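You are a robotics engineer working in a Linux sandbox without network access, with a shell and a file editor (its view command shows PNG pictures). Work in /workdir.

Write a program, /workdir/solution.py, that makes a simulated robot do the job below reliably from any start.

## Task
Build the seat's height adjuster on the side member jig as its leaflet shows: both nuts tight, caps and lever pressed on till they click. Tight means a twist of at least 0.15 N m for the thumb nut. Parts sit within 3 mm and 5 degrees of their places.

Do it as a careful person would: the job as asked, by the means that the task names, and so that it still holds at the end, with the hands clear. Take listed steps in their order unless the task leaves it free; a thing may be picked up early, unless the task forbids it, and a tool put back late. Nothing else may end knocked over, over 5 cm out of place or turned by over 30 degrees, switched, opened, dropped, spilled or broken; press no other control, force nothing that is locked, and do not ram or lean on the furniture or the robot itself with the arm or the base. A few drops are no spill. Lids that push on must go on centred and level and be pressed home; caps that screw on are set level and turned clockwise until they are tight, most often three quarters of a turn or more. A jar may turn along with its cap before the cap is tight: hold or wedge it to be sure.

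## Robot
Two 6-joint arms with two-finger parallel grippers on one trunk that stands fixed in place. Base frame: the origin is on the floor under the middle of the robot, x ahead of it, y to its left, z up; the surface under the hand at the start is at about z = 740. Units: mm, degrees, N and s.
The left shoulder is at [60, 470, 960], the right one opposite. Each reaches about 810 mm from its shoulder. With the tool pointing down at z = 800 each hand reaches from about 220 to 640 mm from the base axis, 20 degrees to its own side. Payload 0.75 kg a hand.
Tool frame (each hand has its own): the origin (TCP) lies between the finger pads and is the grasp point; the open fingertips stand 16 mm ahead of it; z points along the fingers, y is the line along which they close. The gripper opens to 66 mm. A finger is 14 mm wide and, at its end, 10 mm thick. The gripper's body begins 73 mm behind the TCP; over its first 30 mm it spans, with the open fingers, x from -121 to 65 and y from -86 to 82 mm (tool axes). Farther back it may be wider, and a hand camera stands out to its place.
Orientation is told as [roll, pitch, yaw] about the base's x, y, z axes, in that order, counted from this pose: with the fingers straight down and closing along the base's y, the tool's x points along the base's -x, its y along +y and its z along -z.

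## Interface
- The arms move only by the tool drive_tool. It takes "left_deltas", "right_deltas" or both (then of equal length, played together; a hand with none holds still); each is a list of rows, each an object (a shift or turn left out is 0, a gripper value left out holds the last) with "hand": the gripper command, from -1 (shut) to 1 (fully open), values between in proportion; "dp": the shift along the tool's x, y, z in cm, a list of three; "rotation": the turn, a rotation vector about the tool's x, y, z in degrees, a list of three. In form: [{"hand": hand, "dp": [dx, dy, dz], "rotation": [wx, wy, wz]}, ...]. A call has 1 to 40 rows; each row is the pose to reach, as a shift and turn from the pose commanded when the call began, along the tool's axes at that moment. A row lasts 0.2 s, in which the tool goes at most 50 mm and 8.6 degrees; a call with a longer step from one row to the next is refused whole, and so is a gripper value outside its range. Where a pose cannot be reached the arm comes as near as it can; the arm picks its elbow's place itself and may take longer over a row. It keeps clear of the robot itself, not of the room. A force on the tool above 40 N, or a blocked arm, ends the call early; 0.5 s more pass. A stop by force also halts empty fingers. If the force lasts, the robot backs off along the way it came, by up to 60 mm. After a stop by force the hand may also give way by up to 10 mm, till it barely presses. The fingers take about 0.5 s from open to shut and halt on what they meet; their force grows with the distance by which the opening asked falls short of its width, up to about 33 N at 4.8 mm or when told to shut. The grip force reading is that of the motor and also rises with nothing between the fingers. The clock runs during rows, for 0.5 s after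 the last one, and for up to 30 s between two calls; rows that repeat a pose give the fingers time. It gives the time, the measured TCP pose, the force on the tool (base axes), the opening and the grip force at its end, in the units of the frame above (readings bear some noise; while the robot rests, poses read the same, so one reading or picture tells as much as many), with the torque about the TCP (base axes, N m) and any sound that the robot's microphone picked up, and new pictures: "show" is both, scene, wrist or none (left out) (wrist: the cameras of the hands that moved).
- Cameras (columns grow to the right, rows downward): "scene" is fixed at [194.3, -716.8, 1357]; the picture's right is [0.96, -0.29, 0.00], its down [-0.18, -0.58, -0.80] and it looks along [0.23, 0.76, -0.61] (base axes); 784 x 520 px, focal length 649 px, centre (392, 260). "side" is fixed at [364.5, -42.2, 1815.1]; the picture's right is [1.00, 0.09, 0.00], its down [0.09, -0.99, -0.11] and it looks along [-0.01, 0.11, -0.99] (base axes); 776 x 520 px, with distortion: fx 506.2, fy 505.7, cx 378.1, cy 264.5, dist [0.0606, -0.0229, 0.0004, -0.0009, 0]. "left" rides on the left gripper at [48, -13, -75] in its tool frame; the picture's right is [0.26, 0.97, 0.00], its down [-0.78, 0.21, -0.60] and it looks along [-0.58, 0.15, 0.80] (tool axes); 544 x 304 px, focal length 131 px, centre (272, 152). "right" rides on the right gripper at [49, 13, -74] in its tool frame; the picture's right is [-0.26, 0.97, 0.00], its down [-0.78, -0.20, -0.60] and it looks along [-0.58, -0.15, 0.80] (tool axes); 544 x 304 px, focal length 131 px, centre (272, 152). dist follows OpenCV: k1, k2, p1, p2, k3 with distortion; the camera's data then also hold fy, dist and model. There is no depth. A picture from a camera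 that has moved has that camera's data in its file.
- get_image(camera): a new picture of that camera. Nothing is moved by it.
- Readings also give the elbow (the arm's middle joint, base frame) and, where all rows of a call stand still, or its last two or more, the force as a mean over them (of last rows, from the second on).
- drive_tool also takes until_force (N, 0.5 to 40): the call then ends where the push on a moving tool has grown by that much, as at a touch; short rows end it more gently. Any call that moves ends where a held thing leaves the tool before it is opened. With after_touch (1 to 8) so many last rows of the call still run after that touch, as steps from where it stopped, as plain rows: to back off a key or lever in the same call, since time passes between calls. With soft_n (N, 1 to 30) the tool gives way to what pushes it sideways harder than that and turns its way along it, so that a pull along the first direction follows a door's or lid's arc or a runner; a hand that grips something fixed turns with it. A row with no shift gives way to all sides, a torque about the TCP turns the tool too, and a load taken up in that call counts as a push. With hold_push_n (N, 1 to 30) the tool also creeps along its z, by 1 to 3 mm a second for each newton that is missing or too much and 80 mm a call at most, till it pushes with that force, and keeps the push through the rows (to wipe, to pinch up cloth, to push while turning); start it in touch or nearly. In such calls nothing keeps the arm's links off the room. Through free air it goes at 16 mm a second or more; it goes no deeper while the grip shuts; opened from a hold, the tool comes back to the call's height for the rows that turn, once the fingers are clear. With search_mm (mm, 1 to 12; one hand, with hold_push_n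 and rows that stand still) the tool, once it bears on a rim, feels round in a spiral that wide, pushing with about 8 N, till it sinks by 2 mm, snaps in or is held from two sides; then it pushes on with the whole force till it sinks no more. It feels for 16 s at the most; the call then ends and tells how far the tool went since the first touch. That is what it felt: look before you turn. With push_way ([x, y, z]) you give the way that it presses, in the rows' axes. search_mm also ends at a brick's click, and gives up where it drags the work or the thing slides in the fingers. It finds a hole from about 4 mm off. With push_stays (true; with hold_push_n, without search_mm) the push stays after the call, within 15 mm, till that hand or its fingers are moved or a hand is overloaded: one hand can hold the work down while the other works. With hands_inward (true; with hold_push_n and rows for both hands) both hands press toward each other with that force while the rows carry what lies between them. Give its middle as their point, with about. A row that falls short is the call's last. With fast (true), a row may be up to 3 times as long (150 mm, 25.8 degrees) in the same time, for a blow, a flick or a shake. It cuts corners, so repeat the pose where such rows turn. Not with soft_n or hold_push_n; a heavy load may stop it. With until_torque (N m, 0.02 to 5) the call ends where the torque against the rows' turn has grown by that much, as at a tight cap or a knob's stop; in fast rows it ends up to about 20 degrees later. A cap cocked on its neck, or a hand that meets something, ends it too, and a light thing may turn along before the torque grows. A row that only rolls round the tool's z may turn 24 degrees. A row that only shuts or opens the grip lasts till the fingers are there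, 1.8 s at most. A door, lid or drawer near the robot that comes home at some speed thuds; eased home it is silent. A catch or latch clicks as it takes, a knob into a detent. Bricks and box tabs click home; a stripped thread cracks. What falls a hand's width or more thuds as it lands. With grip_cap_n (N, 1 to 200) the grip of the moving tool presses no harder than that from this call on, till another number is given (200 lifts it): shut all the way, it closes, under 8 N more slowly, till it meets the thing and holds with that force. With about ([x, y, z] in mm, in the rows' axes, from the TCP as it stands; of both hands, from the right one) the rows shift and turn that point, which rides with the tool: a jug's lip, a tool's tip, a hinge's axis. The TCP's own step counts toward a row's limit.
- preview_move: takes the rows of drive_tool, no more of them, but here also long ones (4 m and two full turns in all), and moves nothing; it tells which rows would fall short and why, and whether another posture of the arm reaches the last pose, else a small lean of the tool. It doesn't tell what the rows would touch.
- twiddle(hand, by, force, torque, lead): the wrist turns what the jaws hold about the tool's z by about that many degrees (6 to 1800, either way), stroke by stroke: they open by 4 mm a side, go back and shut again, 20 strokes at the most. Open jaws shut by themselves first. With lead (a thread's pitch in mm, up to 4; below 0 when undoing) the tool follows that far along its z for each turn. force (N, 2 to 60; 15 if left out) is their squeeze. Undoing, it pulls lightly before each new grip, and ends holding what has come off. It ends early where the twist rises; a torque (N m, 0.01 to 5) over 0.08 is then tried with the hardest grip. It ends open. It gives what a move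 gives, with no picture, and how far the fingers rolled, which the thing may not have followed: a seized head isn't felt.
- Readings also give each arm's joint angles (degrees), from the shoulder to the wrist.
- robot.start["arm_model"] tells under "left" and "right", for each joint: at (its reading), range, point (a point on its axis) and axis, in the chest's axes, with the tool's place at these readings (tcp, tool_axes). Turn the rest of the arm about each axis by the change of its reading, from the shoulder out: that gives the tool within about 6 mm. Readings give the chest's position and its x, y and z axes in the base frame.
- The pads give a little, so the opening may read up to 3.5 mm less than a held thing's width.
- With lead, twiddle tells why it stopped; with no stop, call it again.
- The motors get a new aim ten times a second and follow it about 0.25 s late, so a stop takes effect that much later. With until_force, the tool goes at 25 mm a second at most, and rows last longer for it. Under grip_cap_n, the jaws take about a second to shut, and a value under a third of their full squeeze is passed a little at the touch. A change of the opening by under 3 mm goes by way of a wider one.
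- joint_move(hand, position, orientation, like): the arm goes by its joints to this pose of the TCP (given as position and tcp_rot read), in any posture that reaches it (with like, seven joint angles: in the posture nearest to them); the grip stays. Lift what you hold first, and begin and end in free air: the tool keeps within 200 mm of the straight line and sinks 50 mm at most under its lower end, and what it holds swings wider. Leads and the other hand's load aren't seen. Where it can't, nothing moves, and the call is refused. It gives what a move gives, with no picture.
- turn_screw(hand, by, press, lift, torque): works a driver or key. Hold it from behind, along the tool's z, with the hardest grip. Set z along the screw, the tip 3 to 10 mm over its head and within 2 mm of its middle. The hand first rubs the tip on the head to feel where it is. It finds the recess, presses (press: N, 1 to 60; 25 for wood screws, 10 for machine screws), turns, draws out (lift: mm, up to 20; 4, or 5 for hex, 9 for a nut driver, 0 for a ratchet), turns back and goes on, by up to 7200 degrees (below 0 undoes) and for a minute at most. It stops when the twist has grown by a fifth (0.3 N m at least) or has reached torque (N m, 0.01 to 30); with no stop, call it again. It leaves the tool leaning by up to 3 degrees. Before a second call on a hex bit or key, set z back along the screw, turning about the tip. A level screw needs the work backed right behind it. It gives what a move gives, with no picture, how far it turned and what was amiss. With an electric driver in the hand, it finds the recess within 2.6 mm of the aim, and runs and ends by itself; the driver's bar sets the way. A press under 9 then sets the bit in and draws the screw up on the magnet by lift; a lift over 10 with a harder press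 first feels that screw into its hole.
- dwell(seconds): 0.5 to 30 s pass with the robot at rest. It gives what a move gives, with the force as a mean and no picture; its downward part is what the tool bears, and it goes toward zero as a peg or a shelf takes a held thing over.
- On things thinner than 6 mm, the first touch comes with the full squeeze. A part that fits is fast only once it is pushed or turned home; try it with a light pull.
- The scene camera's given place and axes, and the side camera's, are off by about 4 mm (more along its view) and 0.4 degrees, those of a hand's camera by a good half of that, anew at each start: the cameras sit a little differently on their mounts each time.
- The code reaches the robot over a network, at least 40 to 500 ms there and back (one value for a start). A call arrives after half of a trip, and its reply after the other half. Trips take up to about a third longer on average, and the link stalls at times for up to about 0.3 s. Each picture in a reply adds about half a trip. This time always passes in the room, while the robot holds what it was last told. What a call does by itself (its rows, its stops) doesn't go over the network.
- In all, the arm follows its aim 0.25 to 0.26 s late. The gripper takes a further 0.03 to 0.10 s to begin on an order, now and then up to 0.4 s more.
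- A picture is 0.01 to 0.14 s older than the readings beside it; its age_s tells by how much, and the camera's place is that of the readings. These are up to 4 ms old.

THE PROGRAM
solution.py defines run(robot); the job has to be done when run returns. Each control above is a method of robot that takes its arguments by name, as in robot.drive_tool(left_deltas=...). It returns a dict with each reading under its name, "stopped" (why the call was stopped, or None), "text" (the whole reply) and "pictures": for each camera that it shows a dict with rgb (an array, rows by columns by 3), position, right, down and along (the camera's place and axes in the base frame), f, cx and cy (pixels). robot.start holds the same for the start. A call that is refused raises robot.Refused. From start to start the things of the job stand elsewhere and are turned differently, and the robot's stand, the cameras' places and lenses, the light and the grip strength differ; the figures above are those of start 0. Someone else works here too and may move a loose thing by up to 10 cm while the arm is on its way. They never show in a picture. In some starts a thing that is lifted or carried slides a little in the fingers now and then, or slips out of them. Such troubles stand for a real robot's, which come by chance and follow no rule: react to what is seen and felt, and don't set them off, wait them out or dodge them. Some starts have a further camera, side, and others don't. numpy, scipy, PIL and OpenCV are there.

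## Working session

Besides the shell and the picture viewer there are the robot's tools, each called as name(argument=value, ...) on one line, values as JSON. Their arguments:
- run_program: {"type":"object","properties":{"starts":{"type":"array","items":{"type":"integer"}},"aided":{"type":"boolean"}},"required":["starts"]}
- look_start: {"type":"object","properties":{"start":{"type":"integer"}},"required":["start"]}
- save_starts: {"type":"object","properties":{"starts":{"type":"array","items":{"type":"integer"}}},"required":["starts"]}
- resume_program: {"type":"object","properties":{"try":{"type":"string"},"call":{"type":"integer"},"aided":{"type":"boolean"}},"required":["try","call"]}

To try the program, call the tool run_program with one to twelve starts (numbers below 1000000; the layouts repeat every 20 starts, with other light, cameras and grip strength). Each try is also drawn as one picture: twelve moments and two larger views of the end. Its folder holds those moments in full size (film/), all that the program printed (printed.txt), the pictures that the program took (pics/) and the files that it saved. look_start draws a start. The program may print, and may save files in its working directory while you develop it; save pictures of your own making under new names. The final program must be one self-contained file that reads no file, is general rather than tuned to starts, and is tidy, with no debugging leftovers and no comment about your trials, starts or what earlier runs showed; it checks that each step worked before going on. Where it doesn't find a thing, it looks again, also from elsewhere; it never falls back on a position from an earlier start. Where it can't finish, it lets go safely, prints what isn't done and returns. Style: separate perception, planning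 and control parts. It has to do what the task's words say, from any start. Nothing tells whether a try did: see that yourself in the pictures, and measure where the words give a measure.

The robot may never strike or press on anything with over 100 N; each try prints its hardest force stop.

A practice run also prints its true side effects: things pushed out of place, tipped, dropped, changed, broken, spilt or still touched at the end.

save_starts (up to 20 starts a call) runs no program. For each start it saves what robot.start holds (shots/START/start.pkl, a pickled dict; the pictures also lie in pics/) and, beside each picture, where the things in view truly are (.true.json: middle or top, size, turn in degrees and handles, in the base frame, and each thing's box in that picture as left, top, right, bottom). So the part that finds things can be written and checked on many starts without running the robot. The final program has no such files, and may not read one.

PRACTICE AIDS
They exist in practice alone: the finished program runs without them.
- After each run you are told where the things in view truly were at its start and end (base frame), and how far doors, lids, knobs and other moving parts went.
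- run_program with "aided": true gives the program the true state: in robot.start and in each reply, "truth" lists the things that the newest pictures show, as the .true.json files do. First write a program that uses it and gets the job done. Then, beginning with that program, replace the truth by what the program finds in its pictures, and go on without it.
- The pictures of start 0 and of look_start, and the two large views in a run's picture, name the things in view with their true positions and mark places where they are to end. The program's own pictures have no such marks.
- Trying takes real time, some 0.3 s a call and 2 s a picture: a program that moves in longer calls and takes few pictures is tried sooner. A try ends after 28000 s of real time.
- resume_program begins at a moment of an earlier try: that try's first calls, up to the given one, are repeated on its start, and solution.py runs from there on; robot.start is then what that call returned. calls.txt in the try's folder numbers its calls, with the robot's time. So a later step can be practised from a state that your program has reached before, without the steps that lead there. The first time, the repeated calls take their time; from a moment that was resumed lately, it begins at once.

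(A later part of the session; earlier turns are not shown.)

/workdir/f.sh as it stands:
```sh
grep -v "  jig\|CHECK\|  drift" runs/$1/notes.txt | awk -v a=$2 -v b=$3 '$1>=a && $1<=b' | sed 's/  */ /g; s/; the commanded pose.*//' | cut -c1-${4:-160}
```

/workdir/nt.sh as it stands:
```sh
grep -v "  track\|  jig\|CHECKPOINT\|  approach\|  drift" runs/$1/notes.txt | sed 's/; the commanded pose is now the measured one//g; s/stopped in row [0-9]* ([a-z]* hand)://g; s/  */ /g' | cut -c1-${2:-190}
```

run_program(starts=[512,513,514,515,516,517,518,519,524,522,523,527])

```text
start 512: the program ran to its end; ended at 1019 s after 595 calls; force stops 0; side effects: none; picture: runs/041_start512/film.png
truly, at the start (base frame, mm): pivot bush middle [294.0, 201.0, 745.0], turned 8.0 degrees; pivot bush middle [265.0, -113.0, 745.0], turned 84.0 degrees; front link middle [501.0, 131.0, 755.0], turned -79.0 degrees; toothed link middle [535.0, -45.0, 755.0], turned -79.0 degrees; ratchet unit middle [548.0, -220.0, 760.0], turned -96.0 degrees; retaining cap middle [302.0, 138.0, 747.0], turned -103.0 degrees; retaining cap middle [289.0, 48.0, 747.0], turned 19.0 degrees; retaining cap middle [335.0, 50.0, 747.0], turned 104.0 degrees; retaining cap middle [368.0, 194.0, 747.0], turned -167.0 degrees; thumb nut middle [399.0, -531.0, 748.0], turned -75.0 degrees; thumb nut middle [341.0, -431.0, 748.0], turned 45.0 degrees; height lever middle [517.0, -337.0, 748.0], turned -24.0 degrees; hub cap middle [253.0, -323.0, 747.0], turned 29.0 degrees; link pad middle [520.0, 36.0, 746.0], turned -79.0 degrees
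truly, at the end (base frame, mm): pivot bush middle [400.0, -24.0, 771.0], turned -170.0 degrees; pivot bush middle [400.0, -225.0, 771.0], turned 113.0 degrees; front link middle [352.0, -39.0, 771.0], turned 18.0 degrees; toothed link middle [357.0, -218.0, 771.0], turned -163.0 degrees; ratchet unit middle [400.0, -157.0, 786.0], turned -90.0 degrees; retaining cap middle [305.0, -255.0, 783.0], turned -12.0 degrees; retaining cap middle [400.0, -225.0, 783.0], turned 20.0 degrees; retaining cap middle [400.0, -25.0, 783.0], turned 104.0 degrees; retaining cap middle [305.0, -55.0, 783.0], turned 133.0 degrees; thumb nut middle [436.0, -146.0, 804.0], turned -36.0 degrees; thumb nut middle [364.0, -146.0, 804.0], turned -79.0 degrees; height lever middle [400.0, -103.0, 804.0], turned -90.0 degrees; hub cap middle [400.0, -157.0, 816.0], turned 59.0 degrees; orange work shirt middle [517.0, 680.0, 742.0]; gearbox cover middle [549.0, -710.0, 748.0], turned -90.0 degrees; gear middle [380.0, -880.0, 754.0], turned 90.0 degrees
The height adjuster is built.

start 513: the program ran to its end; ended at 1007 s after 607 calls; force stops 0; side effects: none; picture: runs/041_start513/film.png
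truly, at the start (base frame, mm): pivot bush middle [314.0, 354.0, 745.0], turned -126.0 degrees; pivot bush middle [430.0, 306.0, 745.0], turned -75.0 degrees; front link middle [559.0, 309.0, 755.0], turned -96.0 degrees; toothed link middle [540.0, 131.0, 755.0], turned -96.0 degrees; ratchet unit middle [542.0, -28.0, 760.0], turned -109.0 degrees; retaining cap middle [356.0, 263.0, 747.0], turned -170.0 degrees; retaining cap middle [290.0, 267.0, 747.0], turned -116.0 degrees; retaining cap middle [407.0, 354.0, 747.0], turned 11.0 degrees; retaining cap middle [257.0, 147.0, 747.0], turned 116.0 degrees; thumb nut middle [564.0, -173.0, 748.0], turned -100.0 degrees; thumb nut middle [445.0, -270.0, 748.0], turned -132.0 degrees; height lever middle [477.0, -124.0, 748.0], turned 0.0 degrees; hub cap middle [352.0, -248.0, 747.0], turned -20.0 degrees; link pad middle [549.0, 213.0, 746.0], turned -96.0 degrees
truly, at the end (base frame, mm): pivot bush middle [400.0, 176.0, 771.0], turned -141.0 degrees; front link middle [352.0, 161.0, 771.0], turned 18.0 degrees; toothed link middle [356.0, -19.0, 771.0], turned -163.0 degrees; ratchet unit middle [400.0, 43.0, 786.0], turned -90.0 degrees; retaining cap middle [400.0, -25.0, 783.0], turned 100.0 degrees; retaining cap middle [400.0, 175.0, 783.0], turned -117.0 degrees; retaining cap middle [305.0, -55.0, 783.0], turned 42.0 degrees; retaining cap middle [305.0, 145.0, 783.0], turned 56.0 degrees; thumb nut middle [364.0, 54.0, 804.0], turned -91.0 degrees; thumb nut middle [436.0, 54.0, 804.0], turned -110.0 degrees; height lever middle [401.0, 97.0, 804.0], turned -91.0 degrees; hub cap middle [400.0, 43.0, 816.0], turned -94.0 degrees; gear middle [380.0, -680.0, 754.0], turned 90.0 degrees; knurled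 nut middle [545.0, -420.0, 748.0], turned 90.0 degrees; gearbox cover middle [549.0, -510.0, 748.0], turned -90.0 degrees; stripped gear middle [456.0, -680.0, 754.0], turned 90.0 degrees
The height adjuster is built.

start 514: the program ran to its end; ended at 1139 s after 753 calls; force stops 1, the hardest at 64 N; side effects: none; picture: runs/041_start514/film.png
truly, at the start (base frame, mm): pivot bush middle [322.0, 355.0, 745.0], turned 87.0 degrees; pivot bush middle [347.0, 219.0, 745.0], turned -7.0 degrees; front link middle [612.0, 265.0, 755.0], turned -89.0 degrees; toothed link middle [613.0, 85.0, 755.0], turned -89.0 degrees; ratchet unit middle [625.0, -100.0, 760.0], turned 164.0 degrees; retaining cap middle [349.0, 285.0, 747.0], turned -90.0 degrees; retaining cap middle [444.0, 239.0, 747.0], turned 8.0 degrees; retaining cap middle [308.0, 25.0, 747.0], turned 66.0 degrees; retaining cap middle [493.0, 249.0, 747.0], turned -103.0 degrees; thumb nut middle [296.0, -121.0, 748.0], turned 133.0 degrees; thumb nut middle [331.0, -380.0, 748.0], turned -75.0 degrees; height lever middle [407.0, -242.0, 748.0], turned -155.0 degrees; hub cap middle [544.0, -283.0, 747.0], turned -59.0 degrees; link pad middle [613.0, 168.0, 746.0], turned -89.0 degrees
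truly, at the end (base frame, mm): pivot bush middle [450.0, 125.0, 771.0], turned 118.0 degrees; pivot bush middle [450.0, -74.0, 771.0], turned -172.0 degrees; front link middle [402.0, 111.0, 771.0], turned 18.0 degrees; toothed link middle [406.0, -68.0, 771.0], turned -162.0 degrees; ratchet unit middle [450.0, -8.0, 786.0], turned -90.0 degrees; retaining cap middle [450.0, 125.0, 783.0], turned -105.0 degrees; retaining cap middle [450.0, -75.0, 783.0], turned 97.0 degrees; retaining cap middle [355.0, -105.0, 783.0], turned -177.0 degrees; thumb nut middle [486.0, 4.0, 804.0], turned 160.0 degrees; thumb nut middle [414.0, 4.0, 804.0], turned -147.0 degrees; height lever middle [449.0, 46.0, 804.0], turned -90.0 degrees; hub cap middle [450.0, -8.0, 816.0], turned -30.0 degrees; knurled nut middle [595.0, -470.0, 748.0], turned 90.0 degrees; gear middle [430.0, -730.0, 754.0], turned 90.0 degrees; gearbox cover middle [599.0, -560.0, 748.0], turned -90.0 degrees; stripped gear middle [506.0, -730.0, 754.0], turned 90.0 degrees
bush on the rear pivot: the left arm was stopped: stopped in row 7 (left hand): the held thing left the tool; the commanded pose is now the measured one
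nut on the far stud: the thumb nut is not where it was
nut on the far stud: the left arm was stopped: stopped in row 11 (left hand): the force on the tool passed its limit at 64 N (the readings are from after the stop); the commanded pose is now the measured one
The height adjuster is built.

start 515: the program ran to its end; ended at 1067 s after 660 calls; force stops 0; side effects: none; picture: runs/041_start515/film.png
truly, at the start (base frame, mm): pivot bush middle [318.0, 170.0, 745.0], turned -65.0 degrees; pivot bush middle [317.0, 111.0, 745.0], turned 104.0 degrees; front link middle [613.0, 221.0, 755.0], turned -94.0 degrees; toothed link middle [598.0, 41.0, 755.0], turned -94.0 degrees; ratchet unit middle [604.0, -116.0, 760.0], turned -90.0 degrees; retaining cap middle [458.0, 336.0, 747.0], turned -44.0 degrees; retaining cap middle [380.0, 232.0, 747.0], turned -23.0 degrees; retaining cap middle [471.0, 190.0, 747.0], turned -85.0 degrees; retaining cap middle [310.0, 268.0, 747.0], turned -70.0 degrees; thumb nut middle [312.0, -139.0, 748.0], turned -67.0 degrees; thumb nut middle [335.0, -204.0, 748.0], turned 85.0 degrees; height lever middle [526.0, -212.0, 748.0], turned -17.0 degrees; hub cap middle [348.0, -287.0, 747.0], turned -107.0 degrees; link pad middle [605.0, 124.0, 746.0], turned -94.0 degrees
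truly, at the end (base frame, mm): pivot bush middle [449.0, 126.0, 771.0], turned -67.0 degrees; pivot bush middle [450.0, -74.0, 771.0], turned 44.0 degrees; front link middle [402.0, 111.0, 771.0], turned -162.0 degrees; toothed link middle [406.0, -68.0, 771.0], turned -162.0 degrees; ratchet unit middle [451.0, -8.0, 786.0], turned -90.0 degrees; retaining cap middle [450.0, -75.0, 783.0], turned 143.0 degrees; retaining cap middle [355.0, 95.0, 783.0], turned -39.0 degrees; retaining cap middle [355.0, -105.0, 783.0], turned -72.0 degrees; retaining cap middle [450.0, 125.0, 783.0], turned -71.0 degrees; thumb nut middle [414.0, 4.0, 804.0], turned -71.0 degrees; thumb nut middle [486.0, 4.0, 804.0], turned -129.0 degrees; height lever middle [451.0, 47.0, 804.0], turned -90.0 degrees; hub cap middle [451.0, -8.0, 816.0], turned -168.0 degrees; knurled nut middle [595.0, -470.0, 748.0], turned 90.0 degrees; gearbox cover middle [599.0, -560.0, 748.0], turned -90.0 degrees; gear middle [430.0, -730.0, 754.0], turned 90.0 degrees
toothed link: the left arm was stopped: stopped in row 11 (left hand): the held thing left the tool; the commanded pose is now the measured one
The height adjuster is built.

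start 516: the program ran to its end; ended at 1074 s after 791 calls; force stops 0; side effects: none; picture: runs/041_start516/film.png
truly, at the start (base frame, mm): pivot bush middle [315.0, 124.0, 745.0], turned 29.0 degrees; pivot bush middle [308.0, 202.0, 745.0], turned 135.0 degrees; front link middle [574.0, 269.0, 755.0], turned -83.0 degrees; toothed link middle [595.0, 91.0, 755.0], turned -83.0 degrees; ratchet unit middle [580.0, -197.0, 760.0], turned 114.0 degrees; retaining cap middle [435.0, 223.0, 747.0], turned 93.0 degrees; retaining cap middle [413.0, 326.0, 747.0], turned 114.0 degrees; retaining cap middle [326.0, 291.0, 747.0], turned -45.0 degrees; retaining cap middle [364.0, 240.0, 747.0], turned 119.0 degrees; thumb nut middle [293.0, -55.0, 748.0], turned -10.0 degrees; thumb nut middle [308.0, -217.0, 748.0], turned 110.0 degrees; height lever middle [439.0, -327.0, 748.0], turned -89.0 degrees; hub cap middle [344.0, -333.0, 747.0], turned 29.0 degrees; link pad middle [586.0, 173.0, 746.0], turned -83.0 degrees
truly, at the end (base frame, mm): pivot bush middle [450.0, 125.0, 771.0], turned -18.0 degrees; pivot bush middle [450.0, -75.0, 771.0], turned 8.0 degrees; front link middle [403.0, 111.0, 771.0], turned 18.0 degrees; toothed link middle [406.0, -68.0, 771.0], turned -162.0 degrees; ratchet unit middle [451.0, -7.0, 786.0], turned -90.0 degrees; retaining cap middle [450.0, -75.0, 783.0], turned -57.0 degrees; retaining cap middle [355.0, 95.0, 783.0], turned 100.0 degrees; retaining cap middle [450.0, 125.0, 783.0], turned -61.0 degrees; retaining cap middle [355.0, -105.0, 783.0], turned -16.0 degrees; thumb nut middle [486.0, 4.0, 804.0], turned 33.0 degrees; thumb nut middle [414.0, 4.0, 804.0], turned 25.0 degrees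; height lever middle [451.0, 47.0, 804.0], turned -90.0 degrees; hub cap middle [451.0, -7.0, 816.0], turned -48.0 degrees; knurled nut middle [595.0, -470.0, 748.0], turned 90.0 degrees; gearbox cover middle [599.0, -560.0, 748.0], turned -90.0 degrees; gear middle [430.0, -730.0, 754.0], turned 90.0 degrees
toothed link: the left arm was stopped: stopped in row 18 (left hand): the held thing left the tool; the commanded pose is now the measured one
The height adjuster is built.

start 517: the program ran to its end; ended at 881 s after 525 calls; force stops 0; side effects: none; picture: runs/041_start517/film.png
truly, at the start (base frame, mm): pivot bush middle [289.0, 163.0, 745.0], turned 85.0 degrees; pivot bush middle [293.0, 115.0, 745.0], turned 91.0 degrees; front link middle [558.0, 79.0, 755.0], turned -88.0 degrees; toothed link middle [563.0, -100.0, 755.0], turned -88.0 degrees; ratchet unit middle [563.0, -257.0, 760.0], turned -106.0 degrees; retaining cap middle [387.0, 143.0, 747.0], turned 87.0 degrees; retaining cap middle [408.0, 73.0, 747.0], turned 39.0 degrees; retaining cap middle [462.0, 91.0, 747.0], turned 42.0 degrees; retaining cap middle [581.0, 192.0, 747.0], turned -82.0 degrees; thumb nut middle [263.0, -71.0, 748.0], turned -159.0 degrees; thumb nut middle [453.0, -511.0, 748.0], turned -69.0 degrees; height lever middle [498.0, -416.0, 748.0], turned -43.0 degrees; hub cap middle [288.0, -340.0, 747.0], turned -61.0 degrees; link pad middle [561.0, -18.0, 746.0], turned -88.0 degrees; height adjuster leaflet middle [737.0, -4.0, 873.0], turned -88.0 degrees
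truly, at the end (base frame, mm): pivot bush middle [399.0, -25.0, 771.0], turned 133.0 degrees; pivot bush middle [400.0, -225.0, 771.0], turned -136.0 degrees; front link middle [352.0, -40.0, 771.0], turned 18.0 degrees; toothed link middle [356.0, -218.0, 771.0], turned -163.0 degrees; ratchet unit middle [400.0, -158.0, 786.0], turned -90.0 degrees; retaining cap middle [305.0, -255.0, 783.0], turned 27.0 degrees; retaining cap middle [400.0, -225.0, 783.0], turned -96.0 degrees; retaining cap middle [400.0, -25.0, 783.0], turned 26.0 degrees; retaining cap middle [305.0, -55.0, 783.0], turned -51.0 degrees; thumb nut middle [364.0, -146.0, 804.0], turned -135.0 degrees; thumb nut middle [436.0, -146.0, 804.0], turned -29.0 degrees; height lever middle [400.0, -103.0, 804.0], turned -90.0 degrees; hub cap middle [400.0, -157.0, 815.0], turned -47.0 degrees; knurled nut middle [545.0, -620.0, 748.0], turned 90.0 degrees; orange work shirt middle [517.0, 680.0, 742.0]; gearbox cover middle [549.0, -710.0, 748.0], turned -90.0 degrees
The height adjuster is built.

start 518: the program ran to its end; ended at 1044 s after 696 calls; force stops 0; side effects: none; picture: runs/041_start518/film.png
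truly, at the start (base frame, mm): pivot bush middle [476.0, 292.0, 745.0], turned -90.0 degrees; pivot bush middle [477.0, 235.0, 745.0], turned 90.0 degrees; front link middle [597.0, 259.0, 755.0], turned -85.0 degrees; toothed link middle [611.0, 80.0, 755.0], turned -85.0 degrees; ratchet unit middle [461.0, -365.0, 760.0], turned 174.0 degrees; retaining cap middle [389.0, 313.0, 747.0], turned -27.0 degrees; retaining cap middle [298.0, 47.0, 747.0], turned -38.0 degrees; retaining cap middle [527.0, -125.0, 747.0], turned -106.0 degrees; retaining cap middle [429.0, 199.0, 747.0], turned -156.0 degrees; thumb nut middle [650.0, -155.0, 748.0], turned -71.0 degrees; thumb nut middle [291.0, 0.0, 748.0], turned 103.0 degrees; height lever middle [454.0, -230.0, 748.0], turned 161.0 degrees; hub cap middle [336.0, -302.0, 747.0], turned 103.0 degrees
truly, at the end (base frame, mm): pivot bush middle [450.0, 126.0, 771.0], turned -108.0 degrees; pivot bush middle [450.0, -75.0, 771.0], turned 163.0 degrees; front link middle [402.0, 111.0, 771.0], turned 18.0 degrees; toothed link middle [407.0, -68.0, 771.0], turned -163.0 degrees; ratchet unit middle [449.0, -9.0, 786.0], turned -90.0 degrees; retaining cap middle [355.0, 95.0, 783.0], turned -70.0 degrees; retaining cap middle [450.0, -75.0, 783.0], turned -56.0 degrees; retaining cap middle [355.0, -105.0, 783.0], turned -61.0 degrees; retaining cap middle [450.0, 125.0, 783.0], turned -156.0 degrees; thumb nut middle [414.0, 4.0, 804.0], turned -46.0 degrees; thumb nut middle [486.0, 4.0, 804.0], turned 162.0 degrees; height lever middle [449.0, 46.0, 804.0], turned -90.0 degrees; hub cap middle [449.0, -9.0, 816.0], turned -168.0 degrees; knurled nut middle [595.0, -470.0, 748.0], turned 90.0 degrees; gearbox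 cover middle [599.0, -560.0, 748.0], turned -90.0 degrees; gear middle [430.0, -730.0, 754.0], turned 90.0 degrees
cap on the front pivot: the retaining cap is not where it was
The height adjuster is built.

start 519: the program ran to its end; ended at 387 s after 137 calls; force stops 0; side effects: none; picture: runs/041_start519/film.png
truly, at the start (base frame, mm): pivot bush middle [429.0, 133.0, 745.0], turned 88.0 degrees; pivot bush middle [439.0, 277.0, 745.0], turned 111.0 degrees; front link middle [558.0, 178.0, 755.0], turned -92.0 degrees; toothed link middle [552.0, -1.0, 755.0], turned -92.0 degrees; ratchet unit middle [532.0, -144.0, 760.0], turned -75.0 degrees; retaining cap middle [512.0, 293.0, 747.0], turned -105.0 degrees; retaining cap middle [321.0, 175.0, 747.0], turned 168.0 degrees; retaining cap middle [273.0, 144.0, 747.0], turned -6.0 degrees; retaining cap middle [408.0, 212.0, 747.0], turned -160.0 degrees; thumb nut middle [269.0, -3.0, 748.0], turned 96.0 degrees; thumb nut middle [344.0, -438.0, 748.0], turned 4.0 degrees; height lever middle [446.0, -281.0, 748.0], turned 13.0 degrees; hub cap middle [281.0, -218.0, 747.0], turned 173.0 degrees; link pad middle [556.0, 81.0, 746.0], turned -92.0 degrees; height adjuster leaflet middle [738.0, -48.0, 873.0], turned -85.0 degrees
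truly, at the end (base frame, mm): pivot bush middle [390.0, -16.0, 755.0], turned 105.0 degrees; pivot bush middle [439.0, 277.0, 745.0], turned 111.0 degrees; front link middle [558.0, 178.0, 755.0], turned -92.0 degrees; toothed link middle [552.0, -1.0, 755.0], turned -92.0 degrees; ratchet unit middle [532.0, -144.0, 760.0], turned -75.0 degrees; retaining cap middle [512.0, 293.0, 747.0], turned -105.0 degrees; retaining cap middle [321.0, 175.0, 747.0], turned 168.0 degrees; retaining cap middle [273.0, 144.0, 747.0], turned -6.0 degrees; retaining cap middle [408.0, 212.0, 747.0], turned -160.0 degrees; thumb nut middle [269.0, -3.0, 748.0], turned 96.0 degrees; thumb nut middle [344.0, -438.0, 748.0], turned 4.0 degrees; height lever middle [446.0, -281.0, 748.0], turned 13.0 degrees; hub cap middle [281.0, -218.0, 747.0], turned 173.0 degrees; knurled nut middle [545.0, -520.0, 748.0], turned 90.0 degrees; gearbox cover middle [549.0, -610.0, 748.0], turned -90.0 degrees; gear middle [380.0, -780.0, 754.0], turned 90.0 degrees
bush on the rear pivot: the pivot bush is not where it was
Not done: bush on the rear pivot, bush on the front pivot, toothed link, front link, cap on the rear pivot, cap on the front pivot, cap on the rear rail pin, cap on the front rail pin, ratchet unit, nut on the far stud, nut on the near stud, lever, hub cap

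start 524: the program ran to its end; ended at 1227 s after 673 calls; force stops 0; side effects: none; picture: runs/041_start524/film.png
truly, at the start (base frame, mm): pivot bush middle [346.0, 144.0, 745.0], turned -152.0 degrees; pivot bush middle [315.0, -20.0, 745.0], turned -9.0 degrees; front link middle [571.0, 21.0, 755.0], turned -85.0 degrees; toothed link middle [586.0, -158.0, 755.0], turned -85.0 degrees; ratchet unit middle [591.0, -346.0, 760.0], turned 80.0 degrees; retaining cap middle [525.0, 152.0, 747.0], turned 94.0 degrees; retaining cap middle [366.0, 39.0, 747.0], turned -149.0 degrees; retaining cap middle [397.0, 131.0, 747.0], turned 19.0 degrees; retaining cap middle [325.0, 96.0, 747.0], turned 160.0 degrees; thumb nut middle [309.0, -106.0, 748.0], turned 40.0 degrees; thumb nut middle [362.0, -371.0, 748.0], turned -110.0 degrees; height lever middle [473.0, -496.0, 748.0], turned 14.0 degrees; hub cap middle [423.0, -392.0, 747.0], turned 177.0 degrees; link pad middle [580.0, -76.0, 746.0], turned -85.0 degrees; knurled nut middle [595.0, -670.0, 748.0], turned 90.0 degrees; height adjuster leaflet middle [800.0, -104.0, 873.0], turned -82.0 degrees
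truly, at the end (base frame, mm): pivot bush middle [450.0, -75.0, 771.0], turned 62.0 degrees; pivot bush middle [450.0, -275.0, 771.0], turned -52.0 degrees; front link middle [402.0, -91.0, 771.0], turned -163.0 degrees; toothed link middle [406.0, -269.0, 771.0], turned -163.0 degrees; ratchet unit middle [450.0, -208.0, 786.0], turned -89.0 degrees; retaining cap middle [355.0, -105.0, 783.0], turned 108.0 degrees; retaining cap middle [450.0, -275.0, 783.0], turned -180.0 degrees; retaining cap middle [355.0, -305.0, 783.0], turned 4.0 degrees; retaining cap middle [450.0, -75.0, 783.0], turned 145.0 degrees; thumb nut middle [414.0, -196.0, 804.0], turned 49.0 degrees; thumb nut middle [486.0, -196.0, 804.0], turned -148.0 degrees; height lever middle [449.0, -153.0, 804.0], turned -89.0 degrees; hub cap middle [450.0, -208.0, 816.0], turned -169.0 degrees; orange work shirt middle [567.0, 630.0, 742.0]; knurled nut middle [595.0, -670.0, 748.0], turned 90.0 degrees; gearbox cover middle [599.0, -760.0, 748.0], turned -90.0 degrees
The height adjuster is built.

start 522: the program ran to its end; ended at 929 s after 557 calls; force stops 0; side effects: none; picture: runs/041_start522/film.png
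truly, at the start (base frame, mm): pivot bush middle [639.0, 308.0, 745.0], turned -111.0 degrees; pivot bush middle [267.0, 270.0, 745.0], turned 139.0 degrees; front link middle [538.0, 272.0, 755.0], turned -90.0 degrees; toothed link middle [537.0, 92.0, 755.0], turned -90.0 degrees; ratchet unit middle [542.0, -84.0, 760.0], turned 7.0 degrees; retaining cap middle [403.0, 280.0, 747.0], turned 60.0 degrees; retaining cap middle [258.0, 26.0, 747.0], turned -112.0 degrees; retaining cap middle [266.0, 175.0, 747.0], turned -132.0 degrees; retaining cap middle [351.0, 262.0, 747.0], turned 70.0 degrees; thumb nut middle [286.0, -142.0, 748.0], turned -43.0 degrees; thumb nut middle [544.0, -193.0, 748.0], turned 106.0 degrees; height lever middle [443.0, -189.0, 748.0], turned 108.0 degrees; hub cap middle [310.0, -223.0, 747.0], turned 135.0 degrees; link pad middle [538.0, 175.0, 746.0], turned -90.0 degrees
truly, at the end (base frame, mm): pivot bush middle [400.0, -25.0, 771.0], turned -152.0 degrees; pivot bush middle [400.0, 176.0, 771.0], turned 123.0 degrees; front link middle [352.0, 161.0, 771.0], turned 18.0 degrees; toothed link middle [357.0, -19.0, 771.0], turned -163.0 degrees; ratchet unit middle [400.0, 42.0, 786.0], turned -91.0 degrees; retaining cap middle [400.0, 175.0, 783.0], turned 45.0 degrees; retaining cap middle [400.0, -25.0, 783.0], turned 114.0 degrees; retaining cap middle [305.0, 145.0, 783.0], turned 168.0 degrees; retaining cap middle [305.0, -55.0, 783.0], turned -5.0 degrees; thumb nut middle [436.0, 54.0, 804.0], turned -38.0 degrees; thumb nut middle [364.0, 54.0, 804.0], turned 114.0 degrees; height lever middle [400.0, 97.0, 804.0], turned -90.0 degrees; hub cap middle [400.0, 42.0, 816.0], turned -106.0 degrees; gear middle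 [380.0, -680.0, 754.0], turned 90.0 degrees; knurled nut middle [545.0, -420.0, 748.0], turned 90.0 degrees; gearbox cover middle [549.0, -510.0, 748.0], turned -90.0 degrees
The height adjuster is built.

start 523: the program ran to its end; ended at 1020 s after 637 calls; force stops 0; side effects: none; picture: runs/041_start523/film.png
truly, at the start (base frame, mm): pivot bush middle [301.0, 160.0, 745.0], turned -123.0 degrees; pivot bush middle [540.0, 305.0, 745.0], turned 58.0 degrees; front link middle [591.0, 198.0, 755.0], turned -92.0 degrees; toothed link middle [581.0, 19.0, 755.0], turned -92.0 degrees; ratchet unit middle [591.0, -206.0, 760.0], turned -105.0 degrees; retaining cap middle [432.0, 283.0, 747.0], turned 2.0 degrees; retaining cap middle [409.0, 227.0, 747.0], turned -66.0 degrees; retaining cap middle [489.0, 212.0, 747.0], turned -87.0 degrees; retaining cap middle [361.0, 172.0, 747.0], turned -148.0 degrees; thumb nut middle [407.0, -356.0, 748.0], turned 166.0 degrees; thumb nut middle [318.0, -416.0, 748.0], turned 131.0 degrees; height lever middle [601.0, -323.0, 748.0], turned -172.0 degrees; hub cap middle [369.0, -309.0, 747.0], turned -3.0 degrees; link pad middle [586.0, 101.0, 746.0], turned -92.0 degrees; knurled nut middle [595.0, -520.0, 748.0], turned 90.0 degrees; gearbox cover middle [599.0, -610.0, 748.0], turned -90.0 degrees
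truly, at the end (base frame, mm): pivot bush middle [450.0, -126.0, 771.0], turned -144.0 degrees; pivot bush middle [450.0, 76.0, 771.0], turned -71.0 degrees; front link middle [402.0, 61.0, 771.0], turned 18.0 degrees; toothed link middle [406.0, -119.0, 771.0], turned -163.0 degrees; ratchet unit middle [451.0, -58.0, 786.0], turned -90.0 degrees; retaining cap middle [450.0, 75.0, 783.0], turned -12.0 degrees; retaining cap middle [355.0, -155.0, 783.0], turned -96.0 degrees; retaining cap middle [355.0, 45.0, 783.0], turned -117.0 degrees; retaining cap middle [450.0, -125.0, 783.0], turned -179.0 degrees; thumb nut middle [486.0, -46.0, 804.0], turned -140.0 degrees; thumb nut middle [414.0, -46.0, 804.0], turned -84.0 degrees; height lever middle [450.0, -4.0, 804.0], turned -90.0 degrees; hub cap middle [451.0, -58.0, 816.0], turned 73.0 degrees; knurled nut middle [595.0, -520.0, 748.0], turned 90.0 degrees; gearbox cover middle [599.0, -610.0, 748.0], turned -90.0 degrees; gear middle [430.0, -780.0, 754.0], turned 90.0 degrees
hub cap: the hub cap is not where it was
hub cap: the hub cap is not where it was
The height adjuster is built.

start 527: the program ran to its end; ended at 1082 s after 715 calls; force stops 1, the hardest at 40 N; side effects: none; picture: runs/041_start527/film.png
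truly, at the start (base frame, mm): pivot bush middle [312.0, 50.0, 745.0], turned 72.0 degrees; pivot bush middle [383.0, 308.0, 745.0], turned 155.0 degrees; front link middle [593.0, 338.0, 755.0], turned -87.0 degrees; toothed link middle [601.0, 159.0, 755.0], turned -87.0 degrees; ratchet unit middle [612.0, 11.0, 760.0], turned -102.0 degrees; retaining cap middle [427.0, 316.0, 747.0], turned -174.0 degrees; retaining cap middle [360.0, 425.0, 747.0], turned 88.0 degrees; retaining cap middle [330.0, 332.0, 747.0], turned 155.0 degrees; retaining cap middle [318.0, 177.0, 747.0], turned -153.0 degrees; thumb nut middle [356.0, -77.0, 748.0], turned -14.0 degrees; thumb nut middle [411.0, -123.0, 748.0], turned -55.0 degrees; height lever middle [621.0, -138.0, 748.0], turned 131.0 degrees; hub cap middle [398.0, -246.0, 747.0], turned -165.0 degrees; link pad middle [598.0, 242.0, 746.0], turned -87.0 degrees
truly, at the end (base frame, mm): pivot bush middle [450.0, 25.0, 771.0], turned 68.0 degrees; pivot bush middle [450.0, 225.0, 771.0], turned 154.0 degrees; front link middle [402.0, 211.0, 771.0], turned 18.0 degrees; toothed link middle [406.0, 32.0, 771.0], turned -162.0 degrees; ratchet unit middle [450.0, 92.0, 786.0], turned -90.0 degrees; retaining cap middle [355.0, -5.0, 783.0], turned 139.0 degrees; retaining cap middle [355.0, 195.0, 783.0], turned 43.0 degrees; retaining cap middle [450.0, 225.0, 783.0], turned 156.0 degrees; retaining cap middle [450.0, 25.0, 783.0], turned 161.0 degrees; thumb nut middle [486.0, 104.0, 804.0], turned -4.0 degrees; thumb nut middle [414.0, 104.0, 804.0], turned -47.0 degrees; height lever middle [449.0, 146.0, 804.0], turned -88.0 degrees; hub cap middle [450.0, 92.0, 816.0], turned 1.0 degrees; gear middle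 [430.0, -630.0, 754.0], turned 90.0 degrees; stripped gear middle [506.0, -630.0, 754.0], turned 90.0 degrees; gearbox cover middle [599.0, -460.0, 748.0], turned -90.0 degrees
ratchet unit: the left arm was stopped: stopped in row 8 (left hand): the force on the tool passed its limit at 40 N (the readings are from after the stop); the commanded pose is now the measured one
The height adjuster is built.
```

```bash
cd /workdir; sh nt.sh 041_start519 170 | tail -45; echo; sh nt.sh 041_start514 170 | grep -B14 -A8 "64 N"
```

```text
7 sight 633 0.85
10 sight 578 0.69
12 sight 536 0.85
14 sight 404 0.87
14 calibrated left 352 0.76 0.72 0.83 0.95 0.9 0.87
16 sight 720 0.97
22 sight 35 1.0
27 sight 673 0.86
29 sight 542 0.93
31 sight 563 0.94
34 sight 414 0.97
34 calibrated right 573 0.96 0.94 0.86 0.94 0.95 0.97
36 sight 729 0.94
42 sight 36 1.0
42 bush on the rear pivot left cost 6.23 tilt 0.0 True [428.77 136.8 740.1 ] w 16.0 False 
50 bush at [ 0.61 -0.51 4.99]
51 half shut [0. 0.07 3.59] 21.0
52 flange [-1.05 0.79 -1.5 ] 21.0 [-3.6 2. 4.1]
54 route [429. 137. 41.] [400. 107. 61.] [371. 77. 61.] [347. 52. 47.] [333. 38. 61.] [314. 18. 59.] [305. 9. 50.]
60 bush on the rear pivot right cost 0.38 tilt 0.0 False [305.61 6.11 766. ] w 16.0 False 
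65 TROUBLE the pivot bush is not where it was 168.4
80 sight 720 0.91
86 sight 24 1.0
89 sight 725 0.94
95 sight 34 1.0
98 sight 289 0.9
104 sight 10 1.0
107 sight 323 0.87
113 sight 17 1.0
116 sight 720 0.97
122 sight 198 0.83
125 sight 733 0.95
131 sight 62 0.94
131 GAVE UP a pivot bush is missing
131 wall 876.39 t 367.6

408 postures 1.22 0.39
412 route [ 297. -118. 49.] [ 323. -102. 70.] [368. -73. 70.] [397. -54. 60.] [415. -42. 76.] [433. -30. 86.] [488. 7. 90.]
415 miss [-2.46 -0.57 14.59 0.03 0.69 -0. ] held [ 4.45 0.08 23.53]
421 entry [-0.74 -0.11 11.82]
423 in [-0.35 -0.72 8.52] [ -8.7 -10.5 4.8]
423 down [-0.35 -0.72 8.52] [ -8.7 -10.5 4.8] False
427 SEATED nut on the far stud False 0.51 [-0.59 -0.52 -1.85] 2.09 697.4
427 nut on the far stud left cost 8.41 tilt 18.0 False [486.01 5.5 793.7 ] w 21.5 False 
430 review thumb nut 0.4 0.73
430 TROUBLE the thumb nut is not where it was 708.1
434 SEATED nut on the far stud True 0.96 [ 0.65 -0.45 6.49] 0.99 714.8
436 SEATED nut on the far stud True 0.95 [ 0.29 -0.24 7.42] 0.44 716.5
436 nut on the far stud left cost 9.82 tilt 18.0 False [486.82 4.94 802.57] w 21.5 False 
446 span 569.77 level 0.61 slant 16.81 left 2004.8
450 TROUBLE the left arm was stopped: the force on the tool passed its limit at 64 N (the readings are from after the stop) 737.8
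455 SEATED nut on the far stud True 0.99 [-0.26 0.15 7.8 ] 0.36 744.5
457 SEATED nut on the far stud True 0.92 [ 0.67 -0.42 5.97] 0.98 746.1
457 nut on the far stud left cost 9.33 tilt 18.0 False [486.18 5.63 803.84] w 21.5 False 
468 span 570.85 level 0.91 slant 16.52 left 1855.96
472 return 90.0 [-0.84 -1.43 8.17] [-3.4 3.8 0.4]
474 twists [0.01] [ 0.2 2. -1.1]
477 return 90.0 [-2.17 -2.78 6.3 ] [ 9.8 -10.4 -3.9]
479 twists [0.15] [ 7.4 -6. -2.1]
```

View /workdir/runs/041_start519/film.png

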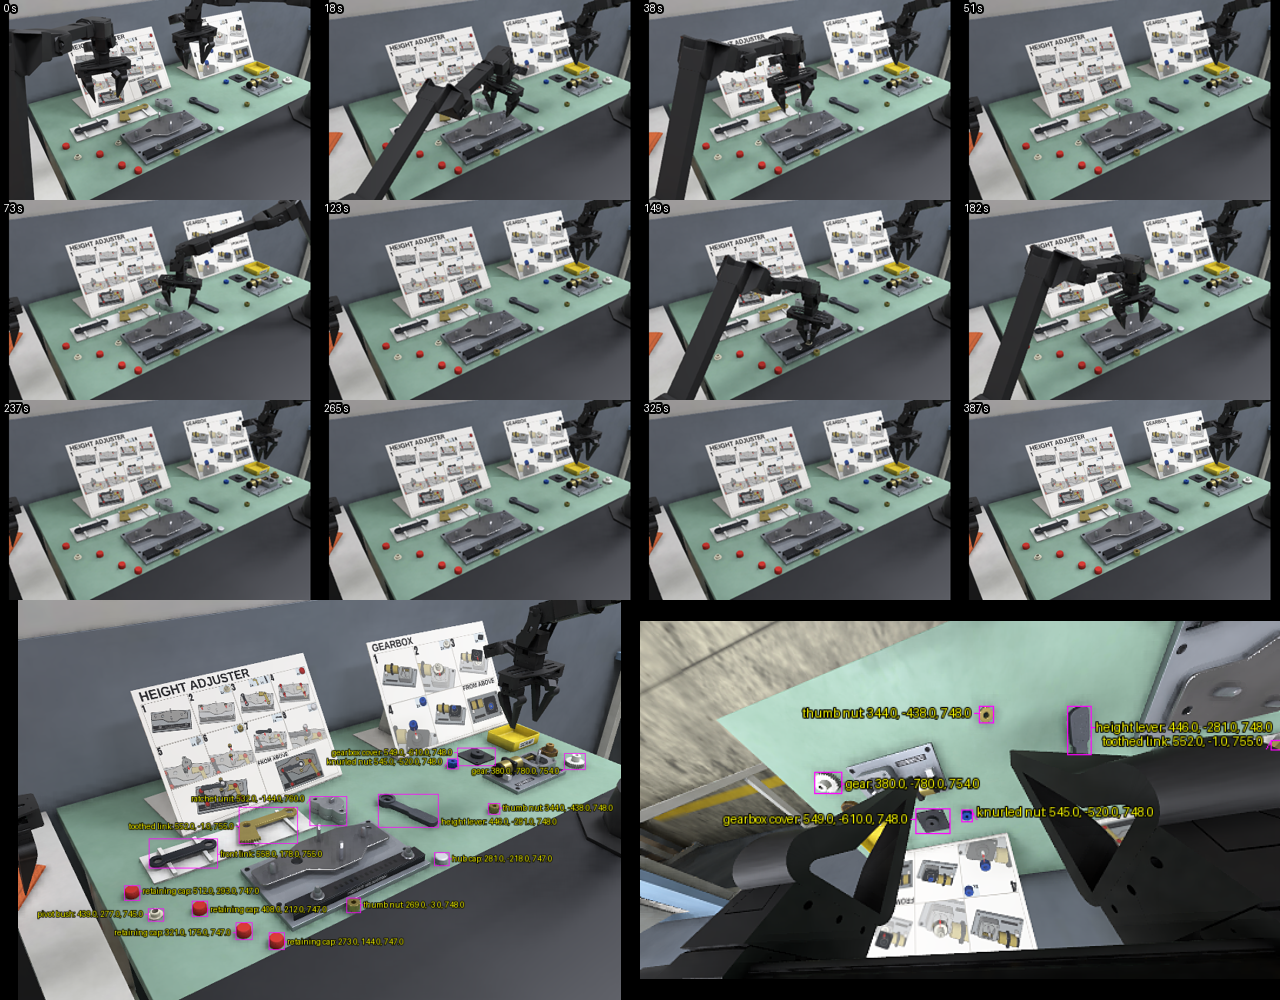

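```bash
cd /workdir; cat t18.py; sh f.sh 041_start519 54 70 150; python3 t18.py 041_start519 55 78
```

```text
from dv import *
d,C,V=getrun(sys.argv[1]);lo,hi=int(sys.argv[2]),int(sys.argv[3]);ims=[]
for i,v in V.items():
    if lo<=i<=hi:
        its=[((KINDS+(LYING_NUT,UPTURNED_NUT,HEELED_NUT))[k].shape,at) for k,at in v.e.get('parts',[])][-1:]
        u=v.pixels(carry(inverse(C.mount(v.side)),np.array([[0,0,25.]])))[0];r=int(sys.argv[4]) if len(sys.argv)>4 else 55
        im=draw(v,its,int(round(200/r)),(u[0]-r,u[1]-r,u[0]+r,u[1]+r*.6),gamma=.8).copy();cv2.putText(im,str(i),(5,20),0,.7,(0,255,0),2);ims.append(im)
n=3;ims=[cv2.resize(i,ims[0].shape[1::-1]) for i in ims];ims+=[0*ims[0]]*(-len(ims)%n)
cv2.imwrite('v/a.png',np.vstack([np.hstack(ims[i:i+n]) for i in range(0,len(ims),n)]))
54 track 53 pivot bush True 0.83 0.42 [0.59 0. 0.14] [-0.18 -0.28 -0. ] z 0.44 gap 15.0
54 route [429. 137. 41.] [400. 107. 61.] [371. 77. 61.] [347. 52. 47.] [333. 38. 61.] [314. 18. 59.] [305. 9. 50.]
56 track 55 pivot bush True 0.68 0.43 [ 0.05 -0.09 -0.13] [-0.06 -0.67 0. ] z 37.43 gap 15.0
60 bush on the rear pivot right cost 0.38 tilt 0.0 False [305.61 6.11 766. ] w 16.0 False 
63 track 62 pivot bush True 0.67 0.9 [-0. -1.01 0.24] [-0.01 -0. 0. ] z 26.24 gap 65.7
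65 track 64 pivot bush False 0.11 0.9 [ 0.21 -0.1 0.21] [ 0. -0. 0.] z 26.45 gap 31.0
65 TROUBLE the pivot bush is not where it was 168.4
```

View /workdir/v/a.png

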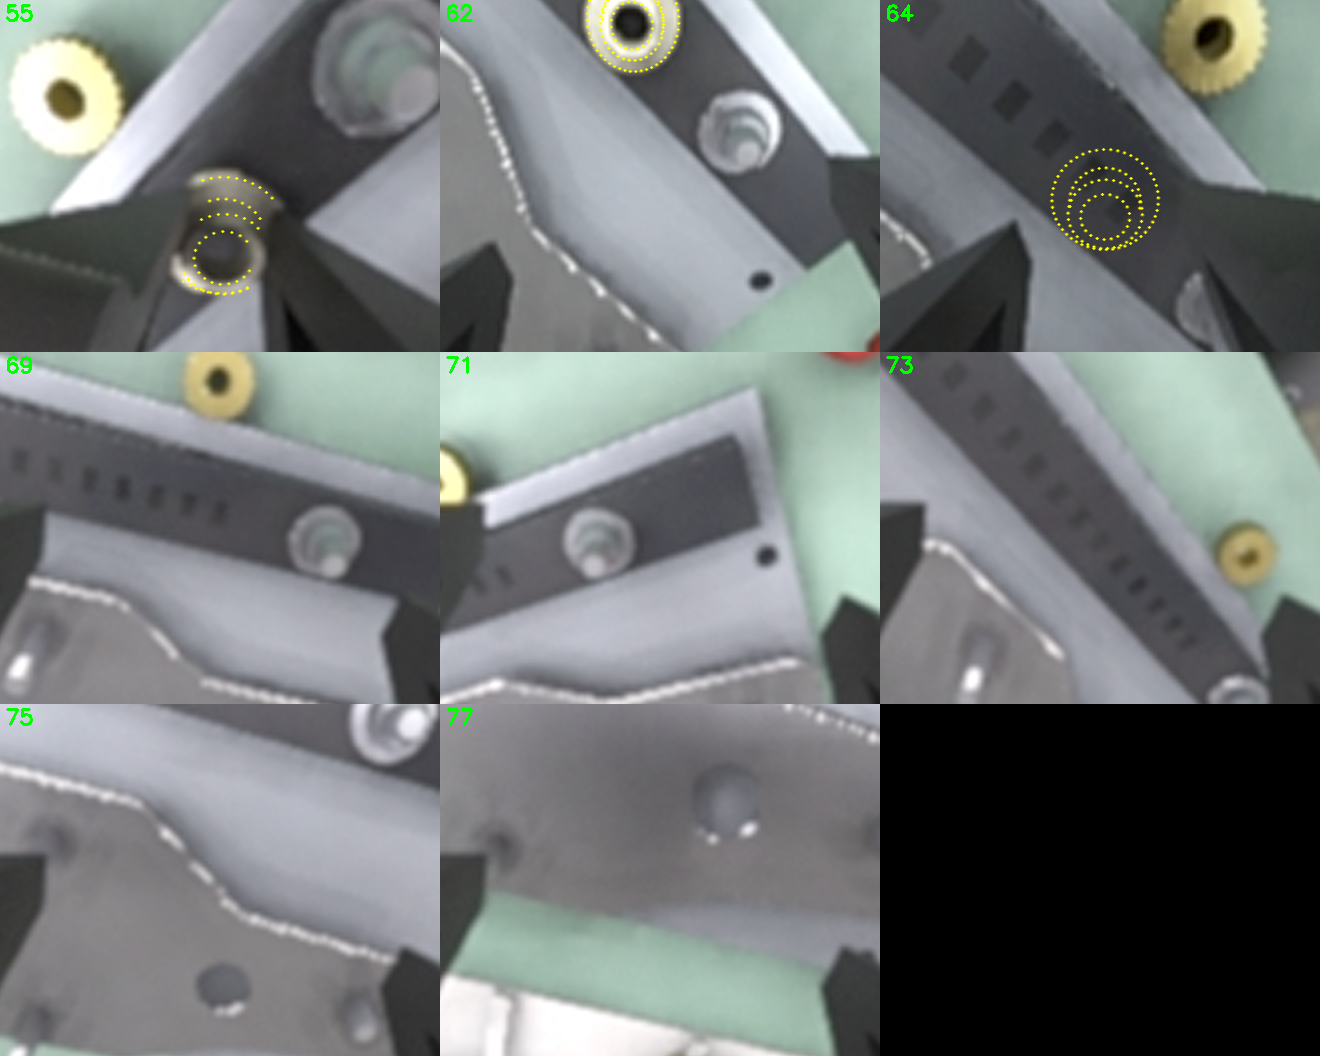

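```bash
cd /workdir; cat t47.py; python3 t47.py 041_start514 436 472; sh f.sh 041_start514 436 470 150;  python3 t18.py 041_start514 436 470
```

```text
from dv import *
d,C,V=getrun(sys.argv[1]);L=d['log'];print('jig',C.jig[:3,3])
for i in range(int(sys.argv[2]),int(sys.argv[3])):
    e=L[i]
    if e['kind']!='call':continue
    r=e['reply'];side=e['args'].get('hand') or ('left' if 'left_deltas' in e['args'] else 'right');K=C.kinematics[side];q=K.joints(read_pose(r,side));T=C.tool(side,q)
    print(i,e['control'],side,len(e['args'].get(side+'_deltas',[])),'pinch',carry(T,PINCH).round(),'z',T[:3,2],'x',T[:3,0],'q',(q/DEG).round(),'F',r[side+'_wrist_force'],r[side+'_ft_torque'],'gap',r[side+'_finger_gap'],r['stopped'] and r['stopped'][:60],r.get('heard'))
jig [420.5   11.85 740.07]
436 drive_tool left 7 pinch [505. -14. 827.] z [ 0.2  -0.19 -0.96] x [-0.68  0.68 -0.28] q [-48.  76.  13.   1.  74.   1.] F [-9.8, 11.1, 0.7] [-0.11, -0.04, -0.04] gap 65.6 None None
438 drive_tool left 7 pinch [488.   3. 826.] z [ 0.21 -0.21 -0.96] x [-0.68  0.67 -0.29] q [-48.  65.  36.   1.  62.   0.] F [4.1, -3.5, 4.6] [0.12, 0.21, 0.03] gap 36.7 None None
440 joint_move left 0 pinch [488.   4. 817.] z [ 0.21 -0.21 -0.96] x [-0.68  0.67 -0.29] q [-48.  65.  38.   1.  60.   0.] F [3.8, -4.7, 4.1] [0.16, 0.18, -0.01] gap 36.7 None None
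441 joint_move left 0 pinch [488.   5. 810.] z [ 0.21 -0.21 -0.96] x [-0.68  0.67 -0.29] q [-48.  66.  38.   1.  59.   0.] F [2.5, -2.4, 4.0] [0.17, 0.2, 0.05] gap 36.7 None None
442 drive_tool left 1 pinch [488.   5. 809.] z [ 0.21 -0.21 -0.96] x [-0.67  0.68 -0.29] q [-48.  66.  38.   1.  59.   1.] F [-8.2, 7.5, 2.4] [-0.11, -0.27, 0.02] gap 20.7 None None
444 drive_tool left 1 pinch [488.   5. 809.] z [ 0.21 -0.21 -0.96] x [-0.67  0.68 -0.29] q [-48.  66.  38.   1.  59.   1.] F [2.5, -2.0, 6.3] [0.13, 0.21, 0.04] gap 20.2 None None
445 drive_tool left 3 pinch [488.   5. 809.] z [ 0.21 -0.21 -0.96] x [-0.67  0.68 -0.29] q [-48.  66.  38.   1.  59.   1.] F [0.3, -1.6, 12.8] [0.26, 0.34, 0.01] gap 20.2 None None
446 drive_tool left 7 pinch [488.   4. 805.] z [ 0.2  -0.2  -0.96] x [ 0.94 -0.22  0.25] q [-48.  66.  38.   1.  59. 149.] F [0.0, -1.0, 7.0] [0.34, 0.08, 0.06] gap 21.8 None None
447 joint_move left 0 pinch [488.   4. 805.] z [ 0.2  -0.2  -0.96] x [ 0.94 -0.23  0.25] q [-48.  66.  38.   1.  59. 150.] F [11.0, -12.9, -0.3] [0.41, -0.06, 0.02] gap 21.5 None None
448 drive_tool left 1 pinch [488.   6. 802.] z [ 0.21 -0.2  -0.96] x [ 0.95 -0.21  0.25] q [-48.  66.  39.   1.  58. 149.] F [5.2, -4.9, -3.0] [-0.16, -0.05, 0.01] gap 29.4 None None
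449 drive_tool left 14 pinch [479.  31. 796.] z [ 0.15 -0.12 -0.98] x [-0.93  0.31 -0.18] q [-47.  65.  41.   2.  63. -25.] F [-3.7, 3.5, 4.4] [-0.06, 0.29, 0.05] gap 29.3 stopped in row 11 (left hand): the force on the tool passed  None
450 drive_tool left 1 pinch [481.  35. 795.] z [ 0.15 -0.11 -0.98] x [-0.93  0.33 -0.18] q [-47.  65.  40.   2.  64. -24.] F [-10.5, 12.7, 2.4] [-0.16, -0.13, -0.18] gap 37.8 None None
451 drive_tool left 6 pinch [479.  32. 827.] z [ 0.15 -0.12 -0.98] x [-0.93  0.33 -0.18] q [-47.  63.  39.   2.  67. -24.] F [-2.3, 3.0, -5.6] [-0.16, -0.19, 0.01] gap 38.7 None None
452 joint_move left 0 pinch [479.  34. 832.] z [ 0.15 -0.11 -0.98] x [-0.93  0.33 -0.18] q [-47.  63.  38.   2.  68. -24.] F [-2.3, 2.0, -5.7] [-0.21, -0.09, 0.0] gap 38.7 None None
453 drive_tool left 11 pinch [461.  33. 831.] z [ 0.  0. -1.] x [-0.67  0.74  0.  ] q [-48.  75.  14.   0.  91.   4.] F [0.1, 0.6, 1.1] [0.14, 0.2, -0.01] gap 65.9 None None
455 drive_tool left 3 pinch [462.  33. 831.] z [ 0.  0. -1.] x [-0.67  0.74  0.  ] q [-48.  75.  13.   0.  91.   4.] F [-14.7, 16.6, -1.7] [-0.16, -0.18, -0.03] gap 65.9 None None
457 drive_tool left 7 pinch [507. -15. 828.] z [ 0.21 -0.21 -0.96] x [-0.68  0.67 -0.3 ] q [-48.  76.  14.   1.  73.   1.] F [1.6, -2.8, 2.3] [0.11, 0.2, 0.0] gap 65.9 None None
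459 drive_tool left 7 pinch [487.   4. 825.] z [ 0.22 -0.21 -0.95] x [-0.68  0.67 -0.31] q [-48.  64.  39.   1.  60.  -0.] F [-4.3, 5.4, 0.7] [-0.08, -0.13, -0.03] gap 36.7 None None
460 dwell right 0 pinch [ 347. -482.  934.] z [ 0.  0. -1.] x [-1.  0. -0.] q [ -2.   2. 111.  -1.  67.  -2.] F [-0.1, 0.1, 0.5] [-0.07, 0.06, 0.01] gap 30.1 None None
462 joint_move left 0 pinch [487.   6. 816.] z [ 0.21 -0.2  -0.96] x [-0.68  0.67 -0.29] q [-48.  65.  38.   1.  60.   0.] F [-12.3, 14.3, 1.2] [0.2, 0.1, 0.02] gap 36.7 None None
463 joint_move left 0 pinch [488.   5. 811.] z [ 0.21 -0.21 -0.95] x [-0.67  0.68 -0.3 ] q [-48.  65.  39.   1.  58.   1.] F [3.6, -3.8, 3.5] [0.21, 0.1, 0.0] gap 36.7 None None
464 drive_tool left 1 pinch [486.   7. 805.] z [ 0.2  -0.2  -0.96] x [-0.67  0.68 -0.29] q [-48.  65.  39.   1.  59.   1.] F [-0.7, 1.0, 4.3] [0.22, 0.15, -0.01] gap 21.1 None None
466 drive_tool left 1 pinch [486.   7. 805.] z [ 0.2  -0.2  -0.96] x [-0.67  0.68 -0.29] q [-48.  65.  39.   1.  59.   1.] F [-9.6, 10.5, 1.9] [-0.15, -0.17, -0.01] gap 20.3 None None
467 drive_tool left 3 pinch [486.   7. 805.] z [ 0.2  -0.2  -0.96] x [-0.67  0.68 -0.29] q [-48.  65.  40.   1.  58.   1.] F [-11.7, 12.0, 12.2] [0.3, 0.22, 0.03] gap 20.3 None None
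468 drive_tool left 5 pinch [491.   6. 803.] z [ 0.22 -0.21 -0.95] x [ 0.7   0.72 -0.  ] q [-48.  66.  40.   1.  57.  90.] F [4.3, -4.3, 9.0] [0.3, 0.37, 0.02] gap 22.7 None None
469 joint_move left 0 pinch [491.   6. 804.] z [ 0.21 -0.21 -0.96] x [ 0.7   0.71 -0.  ] q [-48.  66.  39.   1.  58.  90.] F [-5.4, 8.1, -7.8] [-0.1, -0.17, -0.05] gap 22.6 None None
470 drive_tool left 1 pinch [488.   7. 803.] z [ 0.2  -0.2  -0.96] x [ 0.7   0.71 -0.  ] q [-48.  66.  38.   1.  59.  90.] F [-7.3, 9.0, -1.4] [-0.2, -0.12, -0.02] gap 29.5 None None
471 drive_tool left 9 pinch [486.   5. 804.] z [ 0.2  -0.2  -0.96] x [-0.71 -0.7  -0.  ] q [-48.  66.  38.   1.  59. -89.] F [-3.4, 3.8, 0.4] [0.18, 0.05, -0.04] gap 29.5 None None
436 SEATED nut on the far stud True 0.95 [ 0.29 -0.24 7.42] 0.44 716.5
436 nut on the far stud left cost 9.82 tilt 18.0 False [486.82 4.94 802.57] w 21.5 False 
438 track 437 thumb nut True 0.96 0.8 [0.39 0.08 0.4 ] [0.02 0.1 0. ] z 62.97 gap 65.6
440 track 439 thumb nut True 0.93 0.81 [-0.27 0.33 0.28] [-0.04 -0.04 0. ] z 63.25 gap 36.7
442 approach 0 [ 0.15 -0.5 0.42] 0.53
444 track 443 thumb nut True 0.93 0.56 [-0.11 -0.13 0.19] [ 0.14 -0.02 -0. ] z 63.44 gap 20.7
446 span 569.77 level 0.61 slant 16.81 left 2004.8
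450 TROUBLE the left arm was stopped: stopped in row 11 (left hand): the force on the tool passed its limit at 64 N (the readings are from after the s
455 SEATED nut on the far stud True 0.99 [-0.26 0.15 7.8 ] 0.36 744.5
457 SEATED nut on the far stud True 0.92 [ 0.67 -0.42 5.97] 0.98 746.1
457 nut on the far stud left cost 9.33 tilt 18.0 False [486.18 5.63 803.84] w 21.5 False 
459 track 458 thumb nut True 0.92 0.8 [ 0.24 -0.19 -0.11] [-0.01 0.07 0. ] z 63.74 gap 65.9
462 track 461 thumb nut True 0.92 0.81 [-0.15 0.33 -0.05] [0.28 0.17 0. ] z 63.69 gap 36.7
464 approach 0 [-0.13 -0.44 -0.06] 0.46
466 track 465 thumb nut True 0.97 0.57 [-0.09 -0.28 -0.04] [-0.04 0.56 -0. ] z 63.65 gap 21.1
468 span 570.85 level 0.91 slant 16.52 left 1855.96
```

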